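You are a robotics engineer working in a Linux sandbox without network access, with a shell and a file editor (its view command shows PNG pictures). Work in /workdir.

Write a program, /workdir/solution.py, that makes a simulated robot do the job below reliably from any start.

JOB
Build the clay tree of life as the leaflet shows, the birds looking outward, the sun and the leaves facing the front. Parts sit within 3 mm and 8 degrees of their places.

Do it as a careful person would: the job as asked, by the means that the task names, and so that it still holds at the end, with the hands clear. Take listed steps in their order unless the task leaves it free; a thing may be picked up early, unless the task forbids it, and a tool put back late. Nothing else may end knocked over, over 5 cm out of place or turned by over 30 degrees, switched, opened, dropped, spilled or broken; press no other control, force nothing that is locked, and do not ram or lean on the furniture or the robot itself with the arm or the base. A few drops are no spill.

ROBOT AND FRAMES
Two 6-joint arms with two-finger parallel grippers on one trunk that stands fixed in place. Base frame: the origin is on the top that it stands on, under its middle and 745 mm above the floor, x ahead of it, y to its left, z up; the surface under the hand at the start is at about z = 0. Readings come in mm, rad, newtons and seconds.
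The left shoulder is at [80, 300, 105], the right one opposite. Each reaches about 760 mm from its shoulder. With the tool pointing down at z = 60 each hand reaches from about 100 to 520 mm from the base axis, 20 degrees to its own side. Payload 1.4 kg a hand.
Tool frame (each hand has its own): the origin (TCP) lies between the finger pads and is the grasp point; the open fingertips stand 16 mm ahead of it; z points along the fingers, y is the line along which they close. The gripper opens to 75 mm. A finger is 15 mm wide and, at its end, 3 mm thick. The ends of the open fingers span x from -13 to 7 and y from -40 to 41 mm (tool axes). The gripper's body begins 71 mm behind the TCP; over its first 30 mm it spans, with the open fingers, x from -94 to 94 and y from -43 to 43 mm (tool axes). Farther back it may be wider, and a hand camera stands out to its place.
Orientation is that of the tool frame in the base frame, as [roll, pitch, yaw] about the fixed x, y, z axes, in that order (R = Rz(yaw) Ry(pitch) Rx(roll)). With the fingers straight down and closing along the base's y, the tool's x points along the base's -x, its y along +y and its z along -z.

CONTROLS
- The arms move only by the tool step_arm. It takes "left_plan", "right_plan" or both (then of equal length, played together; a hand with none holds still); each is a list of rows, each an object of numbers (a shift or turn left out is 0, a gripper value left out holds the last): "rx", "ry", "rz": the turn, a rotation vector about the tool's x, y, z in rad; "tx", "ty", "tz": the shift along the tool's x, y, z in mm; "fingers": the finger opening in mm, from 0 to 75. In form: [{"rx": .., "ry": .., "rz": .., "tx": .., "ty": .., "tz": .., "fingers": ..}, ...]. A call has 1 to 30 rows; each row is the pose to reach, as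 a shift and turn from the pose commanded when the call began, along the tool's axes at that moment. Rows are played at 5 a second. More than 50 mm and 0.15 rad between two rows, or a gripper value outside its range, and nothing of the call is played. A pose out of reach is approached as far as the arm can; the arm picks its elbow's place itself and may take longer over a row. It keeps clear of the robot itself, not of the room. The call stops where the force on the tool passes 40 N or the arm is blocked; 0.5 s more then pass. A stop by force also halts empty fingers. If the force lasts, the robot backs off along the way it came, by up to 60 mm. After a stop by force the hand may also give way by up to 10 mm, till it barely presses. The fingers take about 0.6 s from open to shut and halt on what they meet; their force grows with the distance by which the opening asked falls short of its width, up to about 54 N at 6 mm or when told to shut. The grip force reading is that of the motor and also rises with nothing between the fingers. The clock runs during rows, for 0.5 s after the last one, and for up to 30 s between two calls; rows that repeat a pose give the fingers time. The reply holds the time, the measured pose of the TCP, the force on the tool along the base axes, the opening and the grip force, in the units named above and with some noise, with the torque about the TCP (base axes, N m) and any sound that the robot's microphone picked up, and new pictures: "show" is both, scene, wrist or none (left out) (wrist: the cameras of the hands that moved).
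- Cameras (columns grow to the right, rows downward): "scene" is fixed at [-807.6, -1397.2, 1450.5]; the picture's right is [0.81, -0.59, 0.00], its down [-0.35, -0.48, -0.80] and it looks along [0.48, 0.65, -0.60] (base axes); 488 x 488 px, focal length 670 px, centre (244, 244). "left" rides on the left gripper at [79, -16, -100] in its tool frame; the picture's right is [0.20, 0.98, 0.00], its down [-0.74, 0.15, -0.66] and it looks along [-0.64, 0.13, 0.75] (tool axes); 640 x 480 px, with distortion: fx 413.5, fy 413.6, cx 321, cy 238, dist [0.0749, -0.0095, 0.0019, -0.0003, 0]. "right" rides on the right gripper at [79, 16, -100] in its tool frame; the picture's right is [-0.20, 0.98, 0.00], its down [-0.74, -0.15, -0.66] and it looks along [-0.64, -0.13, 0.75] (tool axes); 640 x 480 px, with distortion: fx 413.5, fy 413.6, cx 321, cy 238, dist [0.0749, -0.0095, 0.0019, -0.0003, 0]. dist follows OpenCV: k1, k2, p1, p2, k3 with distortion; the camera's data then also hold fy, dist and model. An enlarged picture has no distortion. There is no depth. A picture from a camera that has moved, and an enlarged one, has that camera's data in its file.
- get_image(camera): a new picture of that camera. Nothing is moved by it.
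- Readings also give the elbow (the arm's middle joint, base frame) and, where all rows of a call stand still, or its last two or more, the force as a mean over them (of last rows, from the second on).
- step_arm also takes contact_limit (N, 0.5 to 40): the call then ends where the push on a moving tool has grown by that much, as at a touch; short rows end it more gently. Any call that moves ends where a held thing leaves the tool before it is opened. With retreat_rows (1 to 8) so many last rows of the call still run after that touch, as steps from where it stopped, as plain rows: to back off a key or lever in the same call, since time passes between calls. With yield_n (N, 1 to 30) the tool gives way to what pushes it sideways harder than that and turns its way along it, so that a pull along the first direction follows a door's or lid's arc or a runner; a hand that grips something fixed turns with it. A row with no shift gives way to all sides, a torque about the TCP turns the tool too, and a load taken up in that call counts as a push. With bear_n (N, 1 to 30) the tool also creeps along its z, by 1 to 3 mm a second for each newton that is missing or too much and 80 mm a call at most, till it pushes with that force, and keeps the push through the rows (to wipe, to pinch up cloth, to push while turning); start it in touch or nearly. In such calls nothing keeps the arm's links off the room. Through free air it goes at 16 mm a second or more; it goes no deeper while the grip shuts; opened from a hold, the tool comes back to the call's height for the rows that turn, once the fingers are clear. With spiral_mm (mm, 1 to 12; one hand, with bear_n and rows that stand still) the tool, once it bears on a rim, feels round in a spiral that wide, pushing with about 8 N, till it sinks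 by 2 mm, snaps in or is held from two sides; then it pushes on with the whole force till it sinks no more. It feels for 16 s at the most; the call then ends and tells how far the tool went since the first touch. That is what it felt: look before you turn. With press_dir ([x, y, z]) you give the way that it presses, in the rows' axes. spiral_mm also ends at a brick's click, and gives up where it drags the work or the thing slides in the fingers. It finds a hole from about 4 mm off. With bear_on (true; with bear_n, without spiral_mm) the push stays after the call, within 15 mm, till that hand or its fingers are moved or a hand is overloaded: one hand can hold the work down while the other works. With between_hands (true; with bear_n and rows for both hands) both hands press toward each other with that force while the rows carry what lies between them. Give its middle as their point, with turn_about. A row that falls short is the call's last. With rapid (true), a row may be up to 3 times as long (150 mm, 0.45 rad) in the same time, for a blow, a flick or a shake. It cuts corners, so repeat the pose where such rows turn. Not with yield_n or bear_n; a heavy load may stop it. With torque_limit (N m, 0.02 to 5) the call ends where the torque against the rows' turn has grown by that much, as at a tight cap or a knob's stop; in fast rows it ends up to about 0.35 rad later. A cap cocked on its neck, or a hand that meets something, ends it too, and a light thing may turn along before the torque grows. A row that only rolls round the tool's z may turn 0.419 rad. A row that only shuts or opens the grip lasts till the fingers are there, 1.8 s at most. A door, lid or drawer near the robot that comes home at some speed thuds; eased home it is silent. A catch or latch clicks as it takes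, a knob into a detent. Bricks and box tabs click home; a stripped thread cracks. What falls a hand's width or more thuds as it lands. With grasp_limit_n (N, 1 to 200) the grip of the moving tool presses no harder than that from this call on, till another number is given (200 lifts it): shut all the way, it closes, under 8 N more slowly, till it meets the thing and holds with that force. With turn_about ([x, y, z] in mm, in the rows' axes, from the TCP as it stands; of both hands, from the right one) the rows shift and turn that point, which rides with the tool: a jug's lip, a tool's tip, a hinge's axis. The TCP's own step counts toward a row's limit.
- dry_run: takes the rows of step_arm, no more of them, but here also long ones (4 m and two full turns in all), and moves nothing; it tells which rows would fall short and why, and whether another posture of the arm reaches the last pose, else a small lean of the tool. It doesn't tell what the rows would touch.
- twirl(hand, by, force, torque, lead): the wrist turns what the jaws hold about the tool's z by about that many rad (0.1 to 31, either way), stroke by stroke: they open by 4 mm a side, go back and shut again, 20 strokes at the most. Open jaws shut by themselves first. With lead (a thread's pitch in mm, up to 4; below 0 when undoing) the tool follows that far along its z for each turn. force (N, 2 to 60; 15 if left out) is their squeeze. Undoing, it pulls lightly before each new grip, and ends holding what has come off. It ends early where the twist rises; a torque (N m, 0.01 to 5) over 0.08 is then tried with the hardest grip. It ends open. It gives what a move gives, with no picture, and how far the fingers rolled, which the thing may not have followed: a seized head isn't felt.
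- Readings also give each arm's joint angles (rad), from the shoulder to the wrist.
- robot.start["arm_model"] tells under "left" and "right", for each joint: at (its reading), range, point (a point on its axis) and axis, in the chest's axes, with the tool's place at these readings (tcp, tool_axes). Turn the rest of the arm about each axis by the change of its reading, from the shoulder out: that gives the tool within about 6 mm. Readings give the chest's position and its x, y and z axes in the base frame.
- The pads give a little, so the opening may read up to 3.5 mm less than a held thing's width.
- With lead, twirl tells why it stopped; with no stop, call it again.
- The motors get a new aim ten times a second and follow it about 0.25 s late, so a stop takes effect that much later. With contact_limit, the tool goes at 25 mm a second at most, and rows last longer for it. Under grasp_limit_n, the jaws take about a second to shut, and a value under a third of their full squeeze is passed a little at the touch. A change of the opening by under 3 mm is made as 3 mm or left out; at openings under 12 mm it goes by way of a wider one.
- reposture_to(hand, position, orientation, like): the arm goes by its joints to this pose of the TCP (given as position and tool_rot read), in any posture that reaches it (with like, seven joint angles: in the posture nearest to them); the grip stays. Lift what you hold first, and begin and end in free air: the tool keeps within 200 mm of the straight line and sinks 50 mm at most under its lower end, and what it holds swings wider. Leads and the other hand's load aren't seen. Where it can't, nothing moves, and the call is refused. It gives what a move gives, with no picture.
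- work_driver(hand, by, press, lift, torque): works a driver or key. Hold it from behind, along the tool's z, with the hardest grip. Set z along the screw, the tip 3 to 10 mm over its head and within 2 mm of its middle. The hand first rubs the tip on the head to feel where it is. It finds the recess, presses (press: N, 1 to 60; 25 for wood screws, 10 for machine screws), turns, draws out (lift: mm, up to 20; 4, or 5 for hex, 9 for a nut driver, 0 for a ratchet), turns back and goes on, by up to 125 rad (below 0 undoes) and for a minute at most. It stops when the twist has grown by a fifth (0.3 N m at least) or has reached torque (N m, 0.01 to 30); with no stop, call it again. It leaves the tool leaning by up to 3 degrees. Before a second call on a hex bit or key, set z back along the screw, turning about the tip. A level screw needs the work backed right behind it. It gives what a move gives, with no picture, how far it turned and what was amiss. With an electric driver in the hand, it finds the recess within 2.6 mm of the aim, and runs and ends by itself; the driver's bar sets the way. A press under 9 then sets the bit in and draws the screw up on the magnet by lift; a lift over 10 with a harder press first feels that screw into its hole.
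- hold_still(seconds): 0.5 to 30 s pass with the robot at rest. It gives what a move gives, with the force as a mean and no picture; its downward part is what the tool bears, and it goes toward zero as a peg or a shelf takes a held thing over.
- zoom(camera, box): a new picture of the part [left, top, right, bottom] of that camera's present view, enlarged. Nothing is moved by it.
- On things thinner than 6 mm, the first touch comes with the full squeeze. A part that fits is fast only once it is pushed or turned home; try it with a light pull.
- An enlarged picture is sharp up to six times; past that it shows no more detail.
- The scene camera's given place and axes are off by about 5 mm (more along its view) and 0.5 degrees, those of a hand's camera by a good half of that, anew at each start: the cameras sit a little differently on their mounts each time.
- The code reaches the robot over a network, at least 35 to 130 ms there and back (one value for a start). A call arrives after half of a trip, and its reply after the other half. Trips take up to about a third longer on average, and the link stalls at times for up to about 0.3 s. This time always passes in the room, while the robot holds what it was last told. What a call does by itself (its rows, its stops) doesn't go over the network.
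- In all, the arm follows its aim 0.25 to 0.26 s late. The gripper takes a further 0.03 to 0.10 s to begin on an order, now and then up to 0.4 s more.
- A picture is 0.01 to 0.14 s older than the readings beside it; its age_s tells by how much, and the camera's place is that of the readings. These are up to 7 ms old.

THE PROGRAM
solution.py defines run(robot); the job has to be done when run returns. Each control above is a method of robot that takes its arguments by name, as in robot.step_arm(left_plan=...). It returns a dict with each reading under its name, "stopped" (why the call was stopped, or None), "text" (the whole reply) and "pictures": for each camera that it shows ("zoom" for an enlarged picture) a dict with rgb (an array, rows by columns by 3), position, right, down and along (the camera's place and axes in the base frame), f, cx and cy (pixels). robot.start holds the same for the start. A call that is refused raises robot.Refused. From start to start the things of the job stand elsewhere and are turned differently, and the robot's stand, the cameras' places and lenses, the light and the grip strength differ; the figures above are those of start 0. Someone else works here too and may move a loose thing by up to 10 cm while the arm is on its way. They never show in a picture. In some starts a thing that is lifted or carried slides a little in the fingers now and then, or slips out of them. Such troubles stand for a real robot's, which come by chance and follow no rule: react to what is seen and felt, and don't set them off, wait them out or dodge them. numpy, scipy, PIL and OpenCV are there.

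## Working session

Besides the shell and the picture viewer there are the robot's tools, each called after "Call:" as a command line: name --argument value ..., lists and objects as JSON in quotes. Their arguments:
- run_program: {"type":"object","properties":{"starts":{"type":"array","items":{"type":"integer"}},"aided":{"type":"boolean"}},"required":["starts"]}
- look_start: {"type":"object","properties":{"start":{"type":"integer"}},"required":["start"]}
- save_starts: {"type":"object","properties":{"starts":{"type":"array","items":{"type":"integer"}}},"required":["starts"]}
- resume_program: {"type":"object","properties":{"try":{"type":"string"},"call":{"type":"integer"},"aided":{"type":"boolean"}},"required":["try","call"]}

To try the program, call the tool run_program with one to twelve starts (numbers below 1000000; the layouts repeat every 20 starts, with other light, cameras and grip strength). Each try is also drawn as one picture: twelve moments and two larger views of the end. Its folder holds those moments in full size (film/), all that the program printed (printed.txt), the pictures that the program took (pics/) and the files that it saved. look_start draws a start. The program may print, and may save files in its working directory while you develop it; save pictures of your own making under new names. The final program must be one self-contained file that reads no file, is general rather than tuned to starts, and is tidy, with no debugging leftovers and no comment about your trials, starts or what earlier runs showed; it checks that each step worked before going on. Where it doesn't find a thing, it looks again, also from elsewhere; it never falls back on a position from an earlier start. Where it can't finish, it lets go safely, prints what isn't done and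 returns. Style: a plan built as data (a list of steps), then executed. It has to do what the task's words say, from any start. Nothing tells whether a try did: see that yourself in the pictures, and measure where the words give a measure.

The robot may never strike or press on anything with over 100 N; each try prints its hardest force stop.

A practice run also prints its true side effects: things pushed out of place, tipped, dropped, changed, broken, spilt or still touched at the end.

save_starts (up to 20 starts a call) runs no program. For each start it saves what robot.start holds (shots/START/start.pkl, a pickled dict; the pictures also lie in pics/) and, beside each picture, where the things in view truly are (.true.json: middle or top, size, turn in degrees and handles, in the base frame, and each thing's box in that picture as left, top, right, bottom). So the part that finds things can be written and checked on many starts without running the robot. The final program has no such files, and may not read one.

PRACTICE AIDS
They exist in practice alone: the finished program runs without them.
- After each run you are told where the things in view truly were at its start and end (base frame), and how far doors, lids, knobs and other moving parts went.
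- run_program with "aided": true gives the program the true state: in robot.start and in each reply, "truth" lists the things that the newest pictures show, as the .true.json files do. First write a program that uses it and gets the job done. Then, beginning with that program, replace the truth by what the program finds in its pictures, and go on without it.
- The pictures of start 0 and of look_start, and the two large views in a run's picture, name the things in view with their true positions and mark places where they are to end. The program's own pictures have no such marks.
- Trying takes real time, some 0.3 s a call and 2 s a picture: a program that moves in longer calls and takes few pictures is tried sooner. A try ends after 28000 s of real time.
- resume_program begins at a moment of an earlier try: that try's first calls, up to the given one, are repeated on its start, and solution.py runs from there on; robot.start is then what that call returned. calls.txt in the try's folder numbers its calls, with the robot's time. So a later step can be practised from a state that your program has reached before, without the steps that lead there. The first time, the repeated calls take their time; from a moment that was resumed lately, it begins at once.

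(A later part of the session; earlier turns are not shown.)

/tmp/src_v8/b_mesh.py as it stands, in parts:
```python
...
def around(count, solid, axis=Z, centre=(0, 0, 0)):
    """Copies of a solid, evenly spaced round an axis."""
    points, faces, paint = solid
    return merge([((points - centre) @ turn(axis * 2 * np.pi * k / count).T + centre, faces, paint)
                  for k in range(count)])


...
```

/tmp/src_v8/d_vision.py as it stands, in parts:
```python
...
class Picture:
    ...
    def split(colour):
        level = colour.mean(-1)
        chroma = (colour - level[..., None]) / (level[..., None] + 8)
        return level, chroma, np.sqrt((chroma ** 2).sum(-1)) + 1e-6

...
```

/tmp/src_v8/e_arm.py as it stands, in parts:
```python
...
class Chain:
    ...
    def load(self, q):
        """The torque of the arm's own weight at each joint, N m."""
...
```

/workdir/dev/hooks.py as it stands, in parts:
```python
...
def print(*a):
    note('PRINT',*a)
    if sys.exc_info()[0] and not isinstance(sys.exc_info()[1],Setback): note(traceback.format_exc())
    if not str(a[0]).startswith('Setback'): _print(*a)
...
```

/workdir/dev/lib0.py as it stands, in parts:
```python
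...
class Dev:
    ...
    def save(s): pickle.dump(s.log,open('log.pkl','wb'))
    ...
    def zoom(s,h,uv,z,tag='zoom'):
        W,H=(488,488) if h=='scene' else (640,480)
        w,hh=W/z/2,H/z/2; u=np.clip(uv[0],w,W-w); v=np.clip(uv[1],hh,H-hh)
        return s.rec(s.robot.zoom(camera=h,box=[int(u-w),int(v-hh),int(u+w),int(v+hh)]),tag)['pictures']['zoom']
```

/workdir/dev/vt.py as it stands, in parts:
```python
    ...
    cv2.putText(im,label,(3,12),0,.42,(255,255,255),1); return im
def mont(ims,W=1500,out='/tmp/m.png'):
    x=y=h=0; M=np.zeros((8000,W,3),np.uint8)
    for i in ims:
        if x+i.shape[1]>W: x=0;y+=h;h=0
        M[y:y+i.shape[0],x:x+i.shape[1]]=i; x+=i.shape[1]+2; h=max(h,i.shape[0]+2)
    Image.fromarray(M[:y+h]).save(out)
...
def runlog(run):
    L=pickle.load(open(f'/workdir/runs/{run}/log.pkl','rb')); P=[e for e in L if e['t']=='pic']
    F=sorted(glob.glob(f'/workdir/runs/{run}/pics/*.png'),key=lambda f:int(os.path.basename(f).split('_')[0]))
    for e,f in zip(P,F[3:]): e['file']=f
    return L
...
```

Call:
run_program --starts '[200,201,202,203,204,205,206,207,208,209,210,211]' --aided false

```text
start 200: the program ran to its end; ended at 2088 s after 836 calls; force stops 0; side effects: none; picture: runs/025_start200/film.png
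truly, at the start (base frame, mm): tree trunk middle [330.0, 95.0, 90.0], turned -90.0 degrees; long bough middle [460.0, 315.0, 35.0], turned -90.0 degrees; trunk bead middle [330.0, 462.0, 29.0], turned -90.0 degrees; short bough middle [460.0, -260.0, 32.0], turned -90.0 degrees; clay sun middle [330.0, -342.0, 47.0], turned -90.0 degrees; clay leaf middle [330.0, 289.0, 37.0], turned -90.0 degrees; pink clay flower middle [245.0, 346.0, 33.0], turned -90.0 degrees; candle holder middle [245.0, 288.0, 29.0], turned -90.0 degrees; yellow clay flower middle [245.0, 404.0, 33.0], turned -90.0 degrees; clay bird middle [330.0, 347.0, 37.0], turned -90.0 degrees; thin candle middle [245.0, 462.0, 47.0], turned -90.0 degrees; clay leaf middle [245.0, -283.0, 37.0], turned -90.0 degrees; pink clay flower middle [330.0, -168.0, 33.0], turned -90.0 degrees; candle holder middle [330.0, -226.0, 29.0], turned -90.0 degrees; clay bird middle [245.0, -225.0, 37.0], turned -90.0 degrees; thin candle middle [245.0, -342.0, 47.0], turned -90.0 degrees
truly, at the end (base frame, mm): tree trunk middle [330.0, 95.0, 90.0], turned -90.0 degrees; long bough middle [332.0, 95.0, 95.0], turned -90.0 degrees; trunk bead middle [332.0, 95.0, 111.0], turned 166.0 degrees; short bough middle [333.0, 95.0, 154.0], turned -90.0 degrees; clay sun middle [332.0, 95.0, 191.0], turned -89.0 degrees; clay leaf middle [332.0, 151.0, 101.0], turned -93.0 degrees; pink clay flower middle [333.0, 195.0, 107.0], turned -107.0 degrees; candle holder middle [332.0, 243.0, 123.0], turned -88.0 degrees; yellow clay flower middle [333.0, 146.0, 165.0], turned 119.0 degrees; clay bird middle [333.0, 188.0, 187.0], turned 90.0 degrees; thin candle middle [332.0, 244.0, 163.0], turned -160.0 degrees; clay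 leaf middle [332.0, 41.0, 101.0], turned -91.0 degrees; pink clay flower middle [332.0, -4.0, 107.0], turned -90.0 degrees; candle holder middle [331.0, -52.0, 123.0], turned -50.0 degrees; yellow clay flower middle [333.0, 46.0, 165.0], turned -105.0 degrees; clay bird middle [333.0, 2.0, 187.0], turned -90.0 degrees
Setback: the left arm stopped: out of reach.
Setback: the candle does not sit right.
The tree is built.

start 201: the program ran to its end; ended at 2043 s after 811 calls; force stops 0; side effects: none; picture: runs/025_start201/film.png
truly, at the start (base frame, mm): tree trunk middle [330.0, 95.0, 90.0], turned -90.0 degrees; long bough middle [460.0, 315.0, 35.0], turned -90.0 degrees; trunk bead middle [330.0, 462.0, 29.0], turned -90.0 degrees; short bough middle [460.0, -260.0, 32.0], turned -90.0 degrees; clay sun middle [330.0, -342.0, 47.0], turned -90.0 degrees; clay leaf middle [330.0, 289.0, 37.0], turned -90.0 degrees; pink clay flower middle [245.0, 346.0, 33.0], turned -90.0 degrees; candle holder middle [245.0, 288.0, 29.0], turned -90.0 degrees; yellow clay flower middle [245.0, 404.0, 33.0], turned -90.0 degrees; clay bird middle [330.0, 347.0, 37.0], turned -90.0 degrees; thin candle middle [245.0, 462.0, 47.0], turned -90.0 degrees; clay leaf middle [245.0, -283.0, 37.0], turned -90.0 degrees; pink clay flower middle [330.0, -168.0, 33.0], turned -90.0 degrees; candle holder middle [330.0, -226.0, 29.0], turned -90.0 degrees; clay bird middle [245.0, -225.0, 37.0], turned -90.0 degrees; thin candle middle [245.0, -342.0, 47.0], turned -90.0 degrees
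truly, at the end (base frame, mm): tree trunk middle [330.0, 95.0, 90.0], turned -90.0 degrees; long bough middle [333.0, 95.0, 95.0], turned -90.0 degrees; trunk bead middle [332.0, 95.0, 111.0], turned 164.0 degrees; short bough middle [333.0, 95.0, 154.0], turned -91.0 degrees; clay sun middle [333.0, 95.0, 191.0], turned -90.0 degrees; clay leaf middle [333.0, 150.0, 101.0], turned -90.0 degrees; pink clay flower middle [334.0, 195.0, 107.0], turned -106.0 degrees; candle holder middle [333.0, 243.0, 123.0], turned -87.0 degrees; yellow clay flower middle [334.0, 145.0, 165.0], turned 118.0 degrees; clay bird middle [334.0, 188.0, 187.0], turned 89.0 degrees; thin candle middle [334.0, 243.0, 163.0], turned -151.0 degrees; clay leaf middle [333.0, 41.0, 101.0], turned -91.0 degrees; pink clay flower middle [333.0, -5.0, 107.0], turned -89.0 degrees; candle holder middle [332.0, -53.0, 123.0], turned -86.0 degrees; yellow clay flower middle [333.0, 45.0, 165.0], turned -105.0 degrees; clay bird middle [332.0, 2.0, 187.0], turned -90.0 degrees
The tree is built.

start 202: the program ran to its end; ended at 2152 s after 898 calls; force stops 0; side effects: none; picture: runs/025_start202/film.png
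truly, at the start (base frame, mm): tree trunk middle [330.0, 95.0, 90.0], turned -90.0 degrees; long bough middle [460.0, 315.0, 35.0], turned -90.0 degrees; trunk bead middle [330.0, 462.0, 29.0], turned -90.0 degrees; short bough middle [460.0, -260.0, 32.0], turned -90.0 degrees; clay sun middle [330.0, -342.0, 47.0], turned -90.0 degrees; clay leaf middle [330.0, 289.0, 37.0], turned -90.0 degrees; pink clay flower middle [245.0, 346.0, 33.0], turned -90.0 degrees; candle holder middle [245.0, 288.0, 29.0], turned -90.0 degrees; yellow clay flower middle [245.0, 404.0, 33.0], turned -90.0 degrees; clay bird middle [330.0, 347.0, 37.0], turned -90.0 degrees; thin candle middle [245.0, 462.0, 47.0], turned -90.0 degrees; clay leaf middle [245.0, -283.0, 37.0], turned -90.0 degrees; pink clay flower middle [330.0, -168.0, 33.0], turned -90.0 degrees; candle holder middle [330.0, -226.0, 29.0], turned -90.0 degrees; yellow clay flower middle [245.0, -168.0, 33.0], turned -90.0 degrees; clay bird middle [245.0, -225.0, 37.0], turned -90.0 degrees
truly, at the end (base frame, mm): tree trunk middle [330.0, 95.0, 90.0], turned -90.0 degrees; long bough middle [333.0, 94.0, 95.0], turned -90.0 degrees; trunk bead middle [332.0, 95.0, 111.0], turned 160.0 degrees; short bough middle [332.0, 95.0, 154.0], turned -90.0 degrees; clay sun middle [333.0, 95.0, 191.0], turned -90.0 degrees; clay leaf middle [333.0, 150.0, 101.0], turned -89.0 degrees; pink clay flower middle [333.0, 194.0, 107.0], turned -103.0 degrees; yellow clay flower middle [332.0, 145.0, 165.0], turned 121.0 degrees; clay bird middle [332.0, 188.0, 187.0], turned 90.0 degrees; thin candle middle [334.0, 242.0, 163.0], turned -153.0 degrees; clay leaf middle [333.0, 40.0, 101.0], turned -91.0 degrees; pink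 clay flower middle [333.0, -5.0, 107.0], turned -88.0 degrees; candle holder middle [333.0, -54.0, 123.0], turned -92.0 degrees; yellow clay flower middle [332.0, 45.0, 165.0], turned -61.0 degrees; clay bird middle [332.0, 2.0, 187.0], turned -89.0 degrees; thin candle middle [333.0, -54.0, 163.0], turned 39.0 degrees
The tree is built.

start 203: the program ran to its end; ended at 2166 s after 898 calls; force stops 0; side effects: none; picture: runs/025_start203/film.png
truly, at the start (base frame, mm): tree trunk middle [330.0, 95.0, 90.0], turned -90.0 degrees; long bough middle [460.0, 315.0, 35.0], turned -90.0 degrees; trunk bead middle [330.0, 462.0, 29.0], turned -90.0 degrees; short bough middle [460.0, -260.0, 32.0], turned -90.0 degrees; clay sun middle [330.0, -342.0, 47.0], turned -90.0 degrees; clay leaf middle [330.0, 289.0, 37.0], turned -90.0 degrees; pink clay flower middle [245.0, 346.0, 33.0], turned -90.0 degrees; candle holder middle [245.0, 288.0, 29.0], turned -90.0 degrees; yellow clay flower middle [245.0, 404.0, 33.0], turned -90.0 degrees; clay bird middle [330.0, 347.0, 37.0], turned -90.0 degrees; thin candle middle [245.0, 462.0, 47.0], turned -90.0 degrees; clay leaf middle [245.0, -283.0, 37.0], turned -90.0 degrees; candle holder middle [330.0, -226.0, 29.0], turned -90.0 degrees; clay bird middle [245.0, -225.0, 37.0], turned -90.0 degrees; thin candle middle [245.0, -342.0, 47.0], turned -90.0 degrees; clay pear middle [330.0, 404.0, 33.0], turned -90.0 degrees
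truly, at the end (base frame, mm): tree trunk middle [330.0, 95.0, 90.0], turned -90.0 degrees; long bough middle [332.0, 95.0, 95.0], turned -90.0 degrees; trunk bead middle [332.0, 95.0, 111.0], turned 163.0 degrees; short bough middle [333.0, 96.0, 154.0], turned -90.0 degrees; clay sun middle [332.0, 95.0, 191.0], turned -89.0 degrees; clay leaf middle [333.0, 150.0, 101.0], turned -91.0 degrees; pink clay flower middle [332.0, 195.0, 107.0], turned -106.0 degrees; candle holder middle [331.0, 243.0, 123.0], turned -85.0 degrees; yellow clay flower middle [333.0, 145.0, 165.0], turned 121.0 degrees; clay bird middle [332.0, 189.0, 187.0], turned 91.0 degrees; thin candle middle [332.0, 243.0, 163.0], turned -148.0 degrees; clay leaf middle [332.0, 40.0, 101.0], turned -90.0 degrees; pink clay flower middle [333.0, -6.0, 107.0], turned -94.0 degrees; candle holder middle [333.0, -54.0, 123.0], turned -85.0 degrees; yellow clay flower middle [333.0, 45.0, 165.0], turned -105.0 degrees; clay bird middle [334.0, 3.0, 187.0], turned -90.0 degrees
Setback: the candle does not sit right.
The tree is built.

start 204: the program ran to its end; ended at 2237 s after 924 calls; force stops 0; side effects: none; picture: runs/025_start204/film.png
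truly, at the start (base frame, mm): tree trunk middle [330.0, 95.0, 90.0], turned -90.0 degrees; long bough middle [460.0, 315.0, 35.0], turned -90.0 degrees; trunk bead middle [330.0, 462.0, 29.0], turned -90.0 degrees; short bough middle [460.0, -260.0, 32.0], turned -90.0 degrees; clay sun middle [330.0, -342.0, 47.0], turned -90.0 degrees; clay leaf middle [330.0, 289.0, 37.0], turned -90.0 degrees; pink clay flower middle [245.0, 346.0, 33.0], turned -90.0 degrees; candle holder middle [245.0, 288.0, 29.0], turned -90.0 degrees; yellow clay flower middle [245.0, 404.0, 33.0], turned -90.0 degrees; clay bird middle [330.0, 347.0, 37.0], turned -90.0 degrees; thin candle middle [245.0, 462.0, 47.0], turned -90.0 degrees; clay leaf middle [245.0, -283.0, 37.0], turned -90.0 degrees; pink clay flower middle [330.0, -168.0, 33.0], turned -90.0 degrees; candle holder middle [330.0, -226.0, 29.0], turned -90.0 degrees; yellow clay flower middle [245.0, -168.0, 33.0], turned -90.0 degrees; clay bird middle [245.0, -225.0, 37.0], turned -90.0 degrees
truly, at the end (base frame, mm): tree trunk middle [330.0, 95.0, 90.0], turned -90.0 degrees; long bough middle [333.0, 95.0, 95.0], turned -90.0 degrees; trunk bead middle [333.0, 95.0, 111.0], turned 160.0 degrees; short bough middle [332.0, 95.0, 154.0], turned -91.0 degrees; clay sun middle [333.0, 95.0, 191.0], turned -90.0 degrees; clay leaf middle [333.0, 151.0, 101.0], turned -90.0 degrees; pink clay flower middle [333.0, 195.0, 107.0], turned -104.0 degrees; candle holder middle [332.0, 243.0, 123.0], turned -82.0 degrees; yellow clay flower middle [333.0, 145.0, 165.0], turned 120.0 degrees; clay bird middle [334.0, 188.0, 187.0], turned 90.0 degrees; thin candle middle [333.0, 243.0, 163.0], turned -151.0 degrees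; clay leaf middle [333.0, 41.0, 101.0], turned -88.0 degrees; pink clay flower middle [333.0, -5.0, 107.0], turned -84.0 degrees; candle holder middle [334.0, -53.0, 123.0], turned -81.0 degrees; yellow clay flower middle [331.0, 45.0, 165.0], turned -102.0 degrees; clay bird middle [331.0, 2.0, 187.0], turned -90.0 degrees
The tree is built.

start 205: the program ran to its end; ended at 2221 s after 949 calls; force stops 0; side effects: none; picture: runs/025_start205/film.png
truly, at the start (base frame, mm): tree trunk middle [330.0, 95.0, 90.0], turned -90.0 degrees; long bough middle [460.0, 315.0, 35.0], turned -90.0 degrees; trunk bead middle [330.0, 462.0, 29.0], turned -90.0 degrees; short bough middle [460.0, -260.0, 32.0], turned -90.0 degrees; clay sun middle [330.0, -342.0, 47.0], turned -90.0 degrees; clay leaf middle [330.0, 289.0, 37.0], turned -90.0 degrees; pink clay flower middle [245.0, 346.0, 33.0], turned -90.0 degrees; candle holder middle [245.0, 288.0, 29.0], turned -90.0 degrees; yellow clay flower middle [245.0, 404.0, 33.0], turned -90.0 degrees; clay bird middle [330.0, 347.0, 37.0], turned -90.0 degrees; thin candle middle [245.0, 462.0, 47.0], turned -90.0 degrees; clay leaf middle [245.0, -283.0, 37.0], turned -90.0 degrees; candle holder middle [330.0, -226.0, 29.0], turned -90.0 degrees; clay bird middle [245.0, -225.0, 37.0], turned -90.0 degrees; thin candle middle [245.0, -342.0, 47.0], turned -90.0 degrees; clay pear middle [330.0, 404.0, 33.0], turned -90.0 degrees
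truly, at the end (base frame, mm): tree trunk middle [330.0, 95.0, 90.0], turned -90.0 degrees; long bough middle [333.0, 95.0, 95.0], turned -90.0 degrees; trunk bead middle [332.0, 95.0, 111.0], turned 167.0 degrees; short bough middle [332.0, 95.0, 154.0], turned -90.0 degrees; clay sun middle [332.0, 95.0, 191.0], turned -90.0 degrees; clay leaf middle [333.0, 151.0, 101.0], turned -91.0 degrees; pink clay flower middle [333.0, 195.0, 107.0], turned -105.0 degrees; candle holder middle [334.0, 244.0, 123.0], turned -105.0 degrees; yellow clay flower middle [332.0, 146.0, 165.0], turned 117.0 degrees; clay bird middle [333.0, 188.0, 187.0], turned 90.0 degrees; thin candle middle [334.0, 243.0, 163.0], turned -162.0 degrees; clay leaf middle [333.0, 41.0, 101.0], turned -91.0 degrees; pink clay flower middle [332.0, -5.0, 107.0], turned -84.0 degrees; candle holder middle [332.0, -52.0, 123.0], turned -91.0 degrees; yellow clay flower middle [332.0, 45.0, 165.0], turned -103.0 degrees; clay bird middle [332.0, 3.0, 187.0], turned -90.0 degrees
Setback: the left camera did not make out the mat's grid.
Setback: the left arm stopped: stopped in row 24 (left hand): the arm was blocked; the commanded pose is now the measured one.
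The tree is built.

start 206: the program ran to its end; ended at 2245 s after 916 calls; force stops 0; side effects: none; picture: runs/025_start206/film.png
truly, at the start (base frame, mm): tree trunk middle [330.0, 95.0, 90.0], turned -90.0 degrees; long bough middle [460.0, 315.0, 35.0], turned -90.0 degrees; trunk bead middle [330.0, 462.0, 29.0], turned -90.0 degrees; short bough middle [460.0, -260.0, 32.0], turned -90.0 degrees; clay sun middle [330.0, -342.0, 47.0], turned -90.0 degrees; clay leaf middle [330.0, 289.0, 37.0], turned -90.0 degrees; pink clay flower middle [245.0, 346.0, 33.0], turned -90.0 degrees; candle holder middle [245.0, 288.0, 29.0], turned -90.0 degrees; yellow clay flower middle [245.0, 404.0, 33.0], turned -90.0 degrees; clay bird middle [330.0, 347.0, 37.0], turned -90.0 degrees; thin candle middle [245.0, 462.0, 47.0], turned -90.0 degrees; clay leaf middle [245.0, -283.0, 37.0], turned -90.0 degrees; pink clay flower middle [330.0, -168.0, 33.0], turned -90.0 degrees; candle holder middle [330.0, -226.0, 29.0], turned -90.0 degrees; yellow clay flower middle [245.0, -168.0, 33.0], turned -90.0 degrees; clay bird middle [245.0, -225.0, 37.0], turned -90.0 degrees
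truly, at the end (base frame, mm): tree trunk middle [330.0, 95.0, 90.0], turned -90.0 degrees; long bough middle [333.0, 96.0, 95.0], turned -90.0 degrees; trunk bead middle [333.0, 95.0, 111.0], turned 165.0 degrees; short bough middle [333.0, 95.0, 154.0], turned -89.0 degrees; clay sun middle [332.0, 95.0, 191.0], turned -91.0 degrees; clay leaf middle [333.0, 151.0, 101.0], turned -91.0 degrees; pink clay flower middle [333.0, 195.0, 107.0], turned -106.0 degrees; candle holder middle [332.0, 244.0, 123.0], turned -89.0 degrees; yellow clay flower middle [332.0, 145.0, 165.0], turned 118.0 degrees; clay bird middle [332.0, 188.0, 187.0], turned 91.0 degrees; thin candle middle [332.0, 244.0, 163.0], turned -160.0 degrees; clay leaf middle [333.0, 41.0, 101.0], turned -92.0 degrees; pink clay flower middle [333.0, -4.0, 107.0], turned -92.0 degrees; candle holder middle [334.0, -52.0, 123.0], turned -90.0 degrees; yellow clay flower middle [333.0, 45.0, 165.0], turned -58.0 degrees; clay bird middle [334.0, 1.0, 187.0], turned -90.0 degrees
The tree is built.

start 207: the program ran to its end; ended at 2154 s after 866 calls; force stops 0; side effects: none; picture: runs/025_start207/film.png
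truly, at the start (base frame, mm): tree trunk middle [330.0, 95.0, 90.0], turned -90.0 degrees; long bough middle [460.0, 315.0, 35.0], turned -90.0 degrees; trunk bead middle [330.0, 462.0, 29.0], turned -90.0 degrees; short bough middle [460.0, -260.0, 32.0], turned -90.0 degrees; clay sun middle [330.0, -342.0, 47.0], turned -90.0 degrees; clay leaf middle [330.0, 289.0, 37.0], turned -90.0 degrees; pink clay flower middle [245.0, 346.0, 33.0], turned -90.0 degrees; candle holder middle [245.0, 288.0, 29.0], turned -90.0 degrees; yellow clay flower middle [245.0, 404.0, 33.0], turned -90.0 degrees; clay bird middle [330.0, 347.0, 37.0], turned -90.0 degrees; thin candle middle [245.0, 462.0, 47.0], turned -90.0 degrees; clay leaf middle [245.0, -283.0, 37.0], turned -90.0 degrees; pink clay flower middle [330.0, -168.0, 33.0], turned -90.0 degrees; candle holder middle [330.0, -226.0, 29.0], turned -90.0 degrees; yellow clay flower middle [245.0, -168.0, 33.0], turned -90.0 degrees; clay bird middle [245.0, -225.0, 37.0], turned -90.0 degrees
truly, at the end (base frame, mm): tree trunk middle [330.0, 95.0, 90.0], turned -90.0 degrees; long bough middle [333.0, 95.0, 95.0], turned -90.0 degrees; trunk bead middle [333.0, 95.0, 111.0], turned 164.0 degrees; short bough middle [332.0, 95.0, 154.0], turned -90.0 degrees; clay sun middle [332.0, 95.0, 191.0], turned -90.0 degrees; clay leaf middle [333.0, 151.0, 101.0], turned -89.0 degrees; pink clay flower middle [333.0, 195.0, 107.0], turned -106.0 degrees; candle holder middle [333.0, 243.0, 123.0], turned -104.0 degrees; yellow clay flower middle [332.0, 145.0, 165.0], turned 120.0 degrees; clay bird middle [331.0, 188.0, 187.0], turned 91.0 degrees; thin candle middle [333.0, 243.0, 163.0], turned -160.0 degrees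; clay leaf middle [333.0, 41.0, 101.0], turned -89.0 degrees; pink clay flower middle [332.0, -5.0, 107.0], turned -85.0 degrees; candle holder middle [332.0, -53.0, 123.0], turned -85.0 degrees; yellow clay flower middle [333.0, 45.0, 165.0], turned -59.0 degrees; clay bird middle [333.0, 2.0, 187.0], turned -89.0 degrees
The tree is built.

start 208: the program ran to its end; ended at 2607 s after 1071 calls; force stops 0; side effects: none; picture: runs/025_start208/film.png
truly, at the start (base frame, mm): tree trunk middle [330.0, 95.0, 90.0], turned -90.0 degrees; long bough middle [460.0, 315.0, 35.0], turned -90.0 degrees; trunk bead middle [330.0, 462.0, 29.0], turned -90.0 degrees; short bough middle [460.0, -260.0, 32.0], turned -90.0 degrees; clay sun middle [330.0, -342.0, 47.0], turned -90.0 degrees; clay leaf middle [330.0, 289.0, 37.0], turned -90.0 degrees; pink clay flower middle [245.0, 346.0, 33.0], turned -90.0 degrees; candle holder middle [245.0, 288.0, 29.0], turned -90.0 degrees; yellow clay flower middle [245.0, 404.0, 33.0], turned -90.0 degrees; clay bird middle [330.0, 347.0, 37.0], turned -90.0 degrees; thin candle middle [245.0, 462.0, 47.0], turned -90.0 degrees; clay leaf middle [245.0, -283.0, 37.0], turned -90.0 degrees; candle holder middle [330.0, -226.0, 29.0], turned -90.0 degrees; thin candle middle [245.0, -342.0, 47.0], turned -90.0 degrees; clay pear middle [330.0, 404.0, 33.0], turned -90.0 degrees; clay apple middle [330.0, -284.0, 31.0], turned -90.0 degrees
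truly, at the end (base frame, mm): tree trunk middle [330.0, 95.0, 90.0], turned -90.0 degrees; long bough middle [332.0, 95.0, 95.0], turned -90.0 degrees; trunk bead middle [333.0, 95.0, 111.0], turned 162.0 degrees; short bough middle [332.0, 95.0, 154.0], turned -90.0 degrees; clay sun middle [333.0, 95.0, 191.0], turned -90.0 degrees; clay leaf middle [333.0, 151.0, 101.0], turned -90.0 degrees; pink clay flower middle [333.0, 195.0, 107.0], turned -105.0 degrees; candle holder middle [333.0, 243.0, 123.0], turned -81.0 degrees; yellow clay flower middle [333.0, 145.0, 165.0], turned 120.0 degrees; clay bird middle [332.0, 188.0, 187.0], turned 90.0 degrees; thin candle middle [333.0, 243.0, 163.0], turned -166.0 degrees; clay leaf middle [332.0, 41.0, 101.0], turned -90.0 degrees; pink clay flower middle [331.0, -5.0, 107.0], turned -94.0 degrees; candle holder middle [331.0, -53.0, 123.0], turned -80.0 degrees; yellow clay flower middle [333.0, 45.0, 165.0], turned -60.0 degrees; clay bird middle [332.0, 2.0, 187.0], turned -90.0 degrees
Setback: the candle does not sit right.
The tree is built.

start 209: the program ran to its end; ended at 2156 s after 847 calls; force stops 0; side effects: none; picture: runs/025_start209/film.png
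truly, at the start (base frame, mm): tree trunk middle [330.0, 95.0, 90.0], turned -90.0 degrees; long bough middle [460.0, 315.0, 35.0], turned -90.0 degrees; trunk bead middle [330.0, 462.0, 29.0], turned -90.0 degrees; short bough middle [460.0, -260.0, 32.0], turned -90.0 degrees; clay sun middle [330.0, -342.0, 47.0], turned -90.0 degrees; clay leaf middle [330.0, 289.0, 37.0], turned -90.0 degrees; pink clay flower middle [245.0, 346.0, 33.0], turned -90.0 degrees; candle holder middle [245.0, 288.0, 29.0], turned -90.0 degrees; yellow clay flower middle [245.0, 404.0, 33.0], turned -90.0 degrees; clay bird middle [330.0, 347.0, 37.0], turned -90.0 degrees; thin candle middle [245.0, 462.0, 47.0], turned -90.0 degrees; clay leaf middle [245.0, -283.0, 37.0], turned -90.0 degrees; pink clay flower middle [330.0, -168.0, 33.0], turned -90.0 degrees; candle holder middle [330.0, -226.0, 29.0], turned -90.0 degrees; clay bird middle [245.0, -225.0, 37.0], turned -90.0 degrees; thin candle middle [245.0, -342.0, 47.0], turned -90.0 degrees
truly, at the end (base frame, mm): tree trunk middle [330.0, 95.0, 90.0], turned -90.0 degrees; long bough middle [332.0, 95.0, 95.0], turned -90.0 degrees; trunk bead middle [333.0, 95.0, 111.0], turned 161.0 degrees; short bough middle [332.0, 95.0, 154.0], turned -90.0 degrees; clay sun middle [333.0, 95.0, 191.0], turned -90.0 degrees; clay leaf middle [333.0, 150.0, 101.0], turned -91.0 degrees; pink clay flower middle [333.0, 195.0, 107.0], turned -103.0 degrees; candle holder middle [333.0, 243.0, 123.0], turned -87.0 degrees; yellow clay flower middle [333.0, 145.0, 165.0], turned 121.0 degrees; clay bird middle [333.0, 189.0, 187.0], turned 90.0 degrees; thin candle middle [333.0, 243.0, 163.0], turned -162.0 degrees; pink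 clay flower middle [332.0, -6.0, 107.0], turned -91.0 degrees; candle holder middle [331.0, -54.0, 123.0], turned -83.0 degrees; yellow clay flower middle [332.0, 46.0, 165.0], turned -60.0 degrees; clay bird middle [332.0, 3.0, 187.0], turned -89.0 degrees; thin candle middle [331.0, -54.0, 163.0], turned 30.0 degrees
The tree is built.

start 210: the program ran to its end; ended at 2639 s after 1040 calls; force stops 0; side effects: none; picture: runs/025_start210/film.png
truly, at the start (base frame, mm): tree trunk middle [330.0, 95.0, 90.0], turned -90.0 degrees; long bough middle [460.0, 315.0, 35.0], turned -90.0 degrees; trunk bead middle [330.0, 462.0, 29.0], turned -90.0 degrees; short bough middle [460.0, -260.0, 32.0], turned -90.0 degrees; clay sun middle [330.0, -342.0, 47.0], turned -90.0 degrees; clay leaf middle [330.0, 289.0, 37.0], turned -90.0 degrees; pink clay flower middle [245.0, 346.0, 33.0], turned -90.0 degrees; candle holder middle [245.0, 288.0, 29.0], turned -90.0 degrees; yellow clay flower middle [245.0, 404.0, 33.0], turned -90.0 degrees; clay bird middle [330.0, 347.0, 37.0], turned -90.0 degrees; clay leaf middle [245.0, -283.0, 37.0], turned -90.0 degrees; yellow clay flower middle [245.0, -168.0, 33.0], turned -90.0 degrees; thin candle middle [245.0, -342.0, 47.0], turned -90.0 degrees; clay pear middle [330.0, 404.0, 33.0], turned -90.0 degrees; clay apple middle [330.0, -284.0, 31.0], turned -90.0 degrees; teal t-shirt middle [326.0, -512.0, 36.0], its own corners (two of the hem, then the upper outer ends) [[331.0, -591.0, 5.0], [322.0, -519.0, 5.0], [424.0, -463.0, 5.0], [249.0, -567.0, 5.0]], the middle of its top edge [349.0, -428.0, 9.0], 21% lying open
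truly, at the end (base frame, mm): tree trunk middle [359.0, 79.0, 90.0], turned -90.0 degrees; long bough middle [361.0, 78.0, 95.0], turned -90.0 degrees; trunk bead middle [361.0, 79.0, 111.0], turned 160.0 degrees; short bough middle [361.0, 79.0, 154.0], turned -90.0 degrees; clay sun middle [361.0, 79.0, 191.0], turned -88.0 degrees; clay leaf middle [361.0, 134.0, 101.0], turned -89.0 degrees; pink clay flower middle [361.0, 178.0, 107.0], turned -105.0 degrees; candle holder middle [360.0, 226.0, 123.0], turned -125.0 degrees; yellow clay flower middle [361.0, 129.0, 165.0], turned 105.0 degrees; clay bird middle [362.0, 172.0, 187.0], turned 89.0 degrees; thin candle middle [360.0, 226.0, 163.0], turned -155.0 degrees; clay leaf middle [362.0, 24.0, 101.0], turned -90.0 degrees; pink clay flower middle [363.0, -22.0, 107.0], turned -108.0 degrees; candle holder middle [362.0, -70.0, 123.0], turned -47.0 degrees; yellow clay flower middle [362.0, 29.0, 165.0], turned -60.0 degrees; clay bird middle [362.0, -14.0, 187.0], turned -90.0 degrees
Setback: the trunk is not where it was.
The tree is built.

start 211: the program ran to its end; ended at 2098 s after 849 calls; force stops 0; side effects: none; picture: runs/025_start211/film.png
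truly, at the start (base frame, mm): tree trunk middle [330.0, 95.0, 90.0], turned -90.0 degrees; long bough middle [460.0, 315.0, 35.0], turned -90.0 degrees; trunk bead middle [330.0, 462.0, 29.0], turned -90.0 degrees; short bough middle [460.0, -260.0, 32.0], turned -90.0 degrees; clay sun middle [330.0, -342.0, 47.0], turned -90.0 degrees; pink clay flower middle [245.0, 346.0, 33.0], turned -90.0 degrees; candle holder middle [245.0, 288.0, 29.0], turned -90.0 degrees; yellow clay flower middle [245.0, 404.0, 33.0], turned -90.0 degrees; clay bird middle [330.0, 347.0, 37.0], turned -90.0 degrees; thin candle middle [245.0, 462.0, 47.0], turned -90.0 degrees; clay leaf middle [245.0, -283.0, 37.0], turned -90.0 degrees; pink clay flower middle [330.0, -168.0, 33.0], turned -90.0 degrees; candle holder middle [330.0, -226.0, 29.0], turned -90.0 degrees; yellow clay flower middle [245.0, -168.0, 33.0], turned -90.0 degrees; clay bird middle [245.0, -225.0, 37.0], turned -90.0 degrees; thin candle middle [245.0, -342.0, 47.0], turned -90.0 degrees
truly, at the end (base frame, mm): tree trunk middle [330.0, 95.0, 90.0], turned -90.0 degrees; long bough middle [333.0, 94.0, 95.0], turned -90.0 degrees; trunk bead middle [333.0, 95.0, 111.0], turned 164.0 degrees; short bough middle [332.0, 95.0, 154.0], turned -90.0 degrees; clay sun middle [333.0, 95.0, 191.0], turned -90.0 degrees; clay leaf middle [333.0, 150.0, 101.0], turned -90.0 degrees; yellow clay flower middle [333.0, 145.0, 165.0], turned 118.0 degrees; clay bird middle [333.0, 188.0, 187.0], turned 90.0 degrees; clay leaf middle [333.0, 40.0, 101.0], turned -91.0 degrees; pink clay flower middle [333.0, -6.0, 107.0], turned -89.0 degrees; candle holder middle [333.0, -54.0, 123.0], turned -85.0 degrees; yellow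 clay flower middle [332.0, 45.0, 165.0], turned -60.0 degrees; clay bird middle [332.0, 2.0, 187.0], turned -90.0 degrees; thin candle middle [333.0, -54.0, 163.0], turned 52.0 degrees; clay pear middle [298.0, 135.0, 37.0], turned 129.0 degrees; clay apple middle [298.0, 55.0, 35.0], turned 17.0 degrees
The tree is built.
```

```bash
cd /workdir; ls runs/025_start200 runs/025_start200/film; for s in 200 205; do grep -v "step_arm$\|get_image$\|zoom$" runs/025_start$s/calls.txt | head; done
```

```text
runs/025_start200:
calls.txt
film
film.png
pics
printed.txt
solution.py

runs/025_start200/film:
00_0s.png
01_61s.png
02_107s.png
03_196s.png
04_324s.png
05_455s.png
06_720s.png
07_947s.png
08_1169s.png
09_1448s.png
10_1701s.png
11_2088s.png
1 0.8 s reposture_to
2 1.6 s reposture_to
627 1585.2 s reposture_to
1 0.8 s reposture_to
2 1.5 s reposture_to
270 695.5 s reposture_to
```

View /workdir/runs/025_start205/film.png

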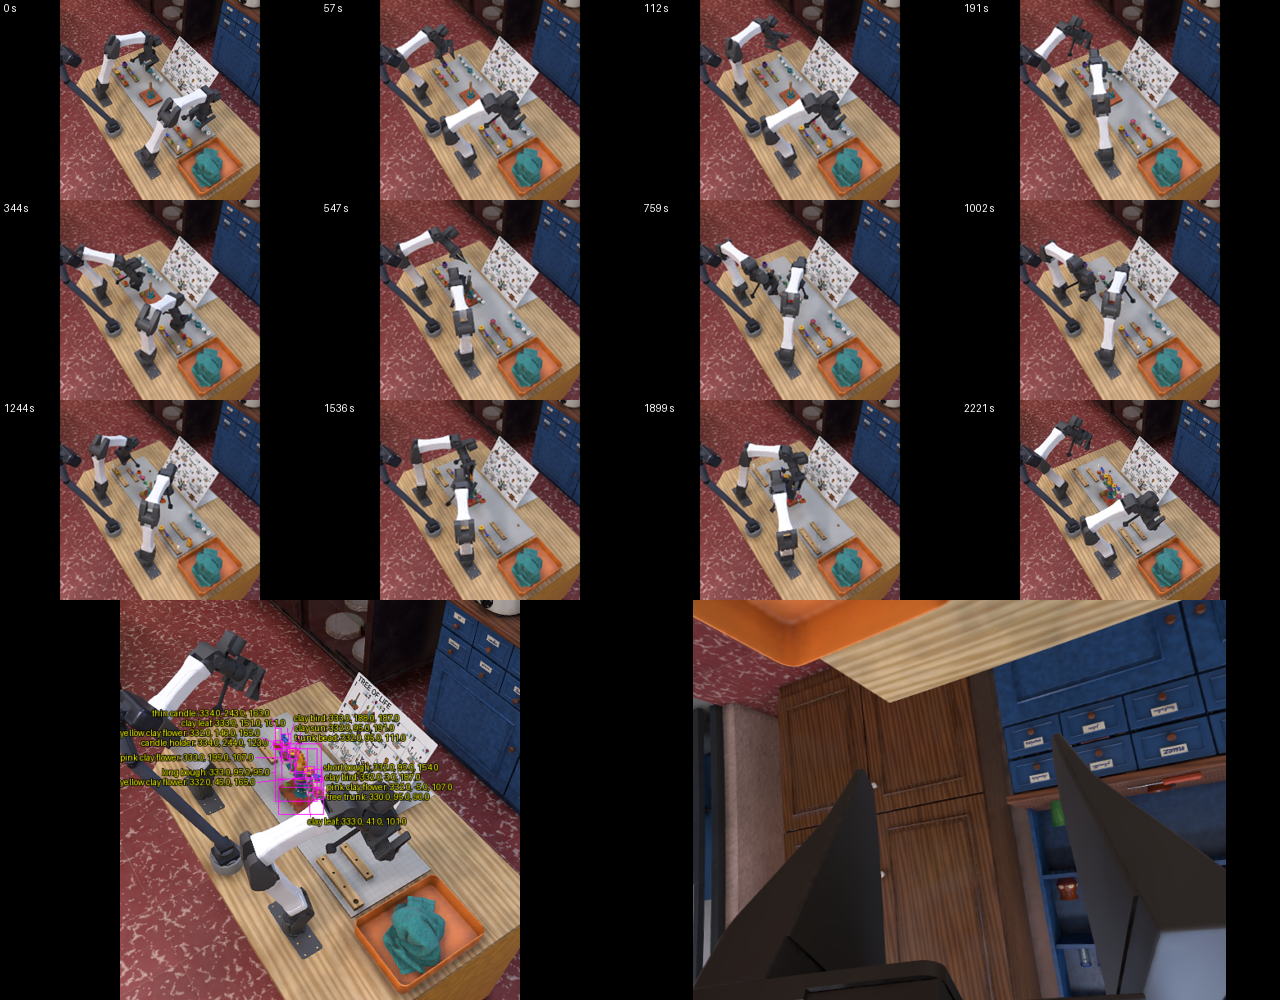

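```bash
cd /workdir; sed -n 255,285p runs/025_start205/calls.txt | tr '\n' ';'; echo; ls runs/025_start205/pics | grep png | wc -l; ls runs/025_start205/pics | head -12; ls runs/025_start205/pics | tail -20; cat runs/025_start205/pics/$(ls runs/025_start205/pics | grep json | tail -1)
```

```text
255 653.3 s step_arm;256 654.5 s step_arm;257 660.0 s step_arm;258 660.1 s zoom;259 660.1 s zoom;260 663.3 s step_arm;261 663.4 s zoom;262 668.3 s step_arm;263 673.1 s step_arm;264 675.2 s step_arm;265 676.4 s step_arm;266 682.0 s step_arm;267 682.0 s zoom;268 688.6 s step_arm;269 694.5 s step_arm;270 695.5 s reposture_to;271 696.7 s step_arm;272 697.9 s step_arm;273 697.9 s zoom;274 705.5 s step_arm;275 705.6 s get_image;276 712.4 s step_arm;277 712.4 s get_image;278 712.5 s get_image;279 717.9 s step_arm;280 717.9 s get_image;281 718.0 s get_image;282 719.5 s zoom;283 719.5 s zoom;284 724.1 s step_arm;285 727.3 s step_arm;
449
000_left.json
000_left.png
000_right.json
000_right.png
000_scene.json
000_scene.png
008_left.json
008_left.png
010_left.json
010_left.png
013_left.json
013_left.png
980_left.json
980_left.png
981_right.json
981_right.png
983_left.json
983_left.png
984_right.json
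984_right.png
986_left.json
986_left.png
987_right.json
987_right.png
991_zoom.json
991_zoom.png
992_zoom.json
992_zoom.png
996_left.json
996_left.png
998_left.json
998_left.png
{"position": [275.7, 212.9, 402.5], "right": [0.577, -0.5313, 0.6205], "down": [-0.8166, -0.3561, 0.4544], "along": [-0.0204, -0.7688, -0.6392], "f": 413.5, "cx": 321.0, "cy": 238.0, "fy": 413.6, "dist": [0.0749, -0.0095, 0.0019, -0.0003, 0], "model": "radial", "age_s": 0.025}
```

```bash
cd /workdir; cat > dev/final_views.py <<'EOF'
# final_views.py OUT RUN... : crops of the tree from the last pictures of each run
import sys,glob,json,os,numpy as np,cv2
from PIL import Image
def crop(f,lo,hi,size):
    d=json.load(open(f)); R=np.array([d['right'],d['down'],d['along']]); p=np.array(d['position'])
    c=(np.array(lo)+hi)/2; al=(c-p)/np.linalg.norm(c-p); r=np.cross(al,[0,0,1]); r/=np.linalg.norm(r); dn=np.cross(al,r)
    W,H=size; F=np.linalg.norm(c-p)/400*W
    u,v=np.meshgrid(np.arange(W)-W/2,np.arange(H)-H/2); ray=(al+u[...,None]/F*r+v[...,None]/F*dn)@R.T
    uv=(ray[...,:2]/np.maximum(ray[...,2:],.01)*d['f']+[d['cx'],d['cy']]).astype(np.float32)
    inside=((uv>0)&(uv<[640,480])).all(-1)
    im=cv2.remap(np.array(Image.open(f[:-4]+'png').convert('RGB')),uv,None,cv2.INTER_CUBIC)
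    g=im.astype(int); colourful=(np.ptp(g,axis=2)>.45*g.max(2))&(g.max(2)>70)
    return im,inside.mean()*al[0]**2*colourful[H//8:-H//8,W//8:-W//8].mean()
ims=[]
for run in sys.argv[2:]:
    F=sorted((f for f in glob.glob(f'/workdir/runs/{run}/pics/*.json') if 'zoom' not in f and 'scene' not in f),key=lambda f:int(os.path.basename(f).split('_')[0]))
    last=int(os.path.basename(F[-1]).split('_')[0])
    Z=max(int(os.path.basename(f).split('_')[0]) for f in glob.glob(f'/workdir/runs/{run}/pics/*zoom.json'))
    C=sorted((crop(f,(330,-70,0),(330,260,220),(480,320)) for f in F if int(os.path.basename(f).split('_')[0])>Z),key=lambda c:-c[1])
    for im,_ in C[:int(os.environ.get('N',1))]:
        im=im.copy(); cv2.putText(im,run,(3,14),0,.5,(255,255,255),1); ims.append(im)
while len(ims)%3: ims.append(0*ims[0])
Image.fromarray(np.vstack([np.hstack(ims[i:i+3]) for i in range(0,len(ims),3)])).save(sys.argv[1])
EOF
dev/py final_views.py /tmp/fin.png $(cd runs; ls -d 025_*); ls runs/025_start205/pics | grep png | sort -n | awk -F_ '$1>=262 && $1<=300' | tr '\n' ' '
```

```text
265_zoom.png 266_zoom.png 269_zoom.png 276_zoom.png 280_zoom.png 281_zoom.png 283_zoom.png 284_zoom.png 286_zoom.png 287_zoom.png 289_zoom.png 290_zoom.png 293_zoom.png 294_zoom.png 296_zoom.png 297_zoom.png 
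```

View /tmp/fin.png

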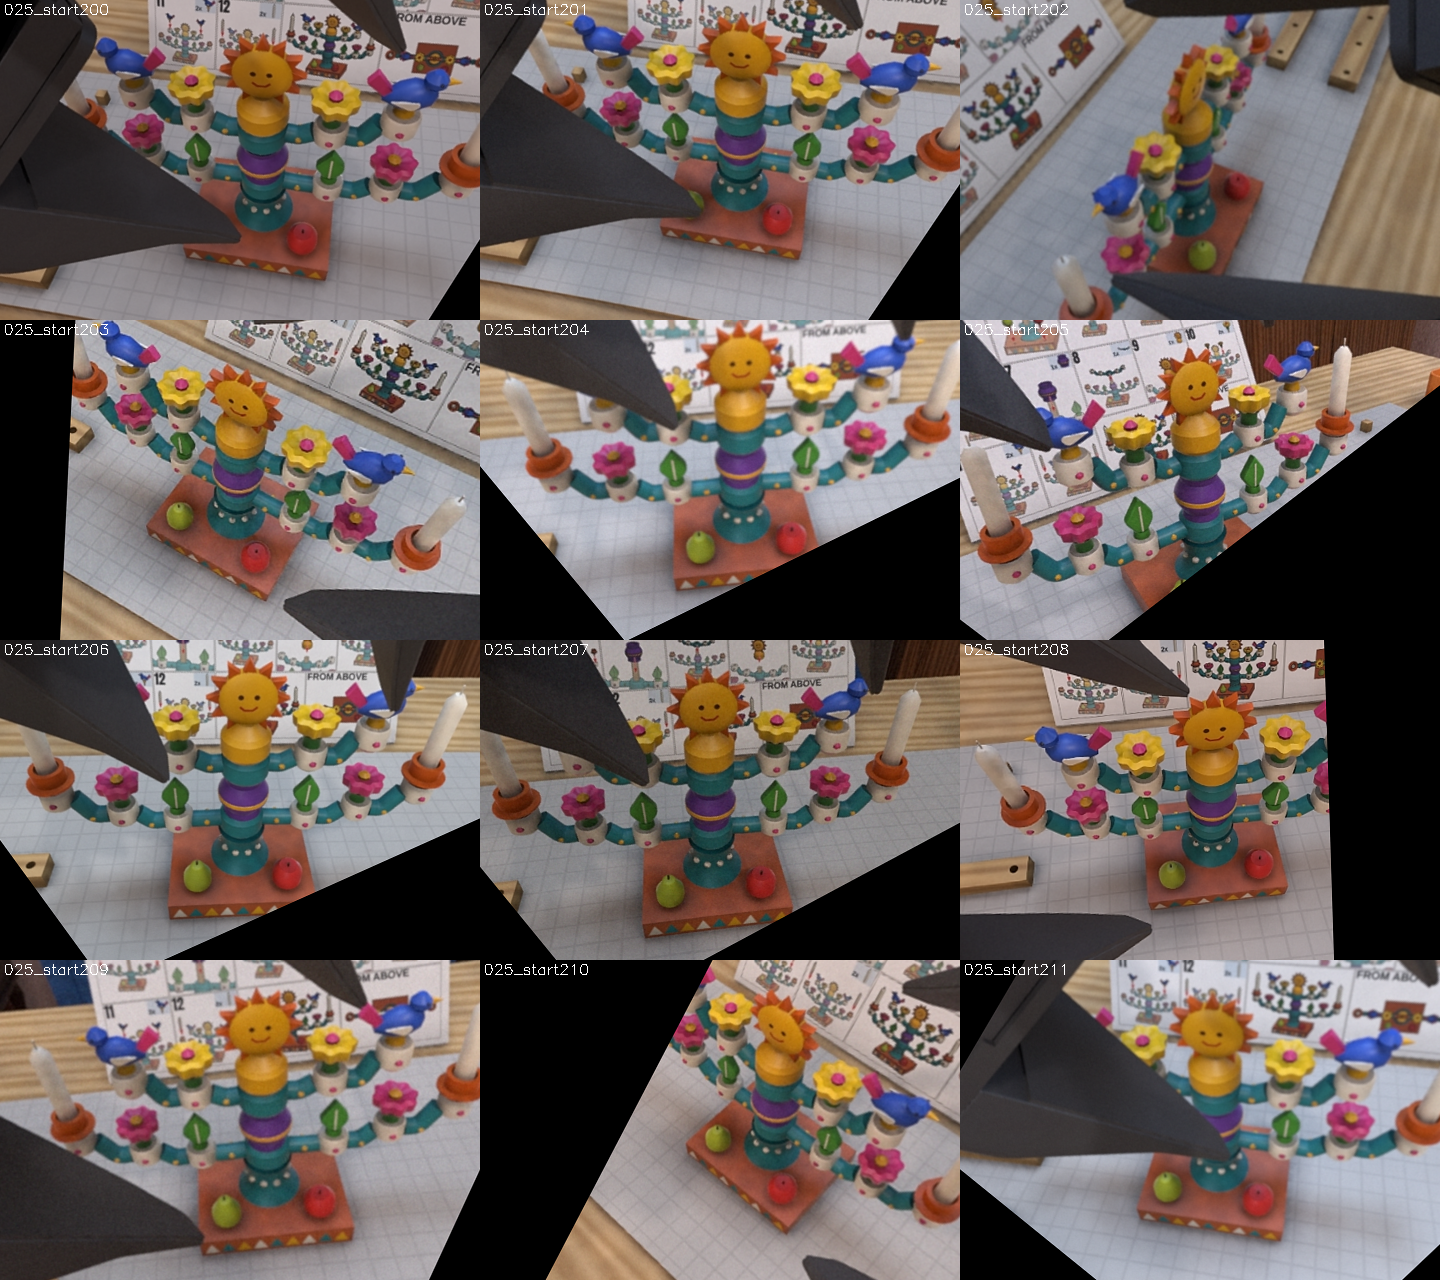

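```bash
cd /workdir; N=3 dev/py final_views.py /tmp/fin.png 025_start200 025_start205 025_start210 025_start211; cat > dev/around.py <<'EOF'
# around.py RUN first last : the program's pictures between two calls
import sys,glob,os,numpy as np,cv2,json
from PIL import Image
run,a,b=sys.argv[1],int(sys.argv[2]),int(sys.argv[3])
C=[l.split() for l in open(f'/workdir/runs/{run}/calls.txt')]; C=[int(c[0]) for c in C if c[-1] in('zoom','get_image')]
F=sorted(glob.glob(f'/workdir/runs/{run}/pics/*.png'),key=lambda f:int(os.path.basename(f).split('_')[0]))[3:]
ims=[]
for c,f in zip(C,F):
    if a<=c<=b:
        im=np.ascontiguousarray(cv2.resize(np.array(Image.open(f).convert('RGB')),(360,270),interpolation=cv2.INTER_AREA)[::-1,::-1]); cv2.putText(im,f'{c} {os.path.basename(f)}',(3,14),0,.5,(255,255,0),1); ims.append(im)
        d=json.load(open(f[:-3]+'json')); print(c,os.path.basename(f),d['position'],d['along'])
while len(ims)%4: ims.append(0*ims[0])
Image.fromarray(np.vstack([np.hstack(ims[i:i+4]) for i in range(0,len(ims),4)])).save('/tmp/m.png')
EOF
dev/py around.py 025_start205 252 283
```

```text
253 296_zoom.png [271.6, -192.5, 150.4] [-0.2034, -0.7455, -0.6347]
254 297_zoom.png [488.3, -57.4, 148.6] [-0.6663, -0.6625, -0.3421]
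258 301_zoom.png [271.6, -183.6, 191.1] [-0.1993, -0.7449, -0.6366]
259 302_zoom.png [488.1, -57.6, 147.9] [-0.6667, -0.662, -0.3423]
261 304_zoom.png [271.3, -150.6, 158.4] [-0.2029, -0.8779, -0.4336]
267 311_zoom.png [271.5, -174.2, 141.1] [-0.197, -0.8804, -0.4314]
273 317_zoom.png [271.7, -174.1, 141.5] [-0.196, -0.8803, -0.4319]
275 319_left.png [82.6, 92.0, 202.6] [0.9947, -0.0993, -0.0244]
277 321_left.png [82.7, 92.0, 203.0] [0.9948, -0.0988, -0.0238]
278 322_right.png [207.3, -129.4, 259.9] [0.8414, 0.1723, -0.5121]
280 325_left.png [83.0, 91.6, 203.1] [0.9948, -0.0985, -0.0232]
281 326_right.png [310.8, -83.5, 206.4] [0.1706, 0.9014, -0.3982]
282 327_zoom.png [310.8, -83.5, 206.4] [0.1705, 0.9014, -0.3981]
283 328_zoom.png [83.0, 91.6, 203.2] [0.9949, -0.0984, -0.0231]
```

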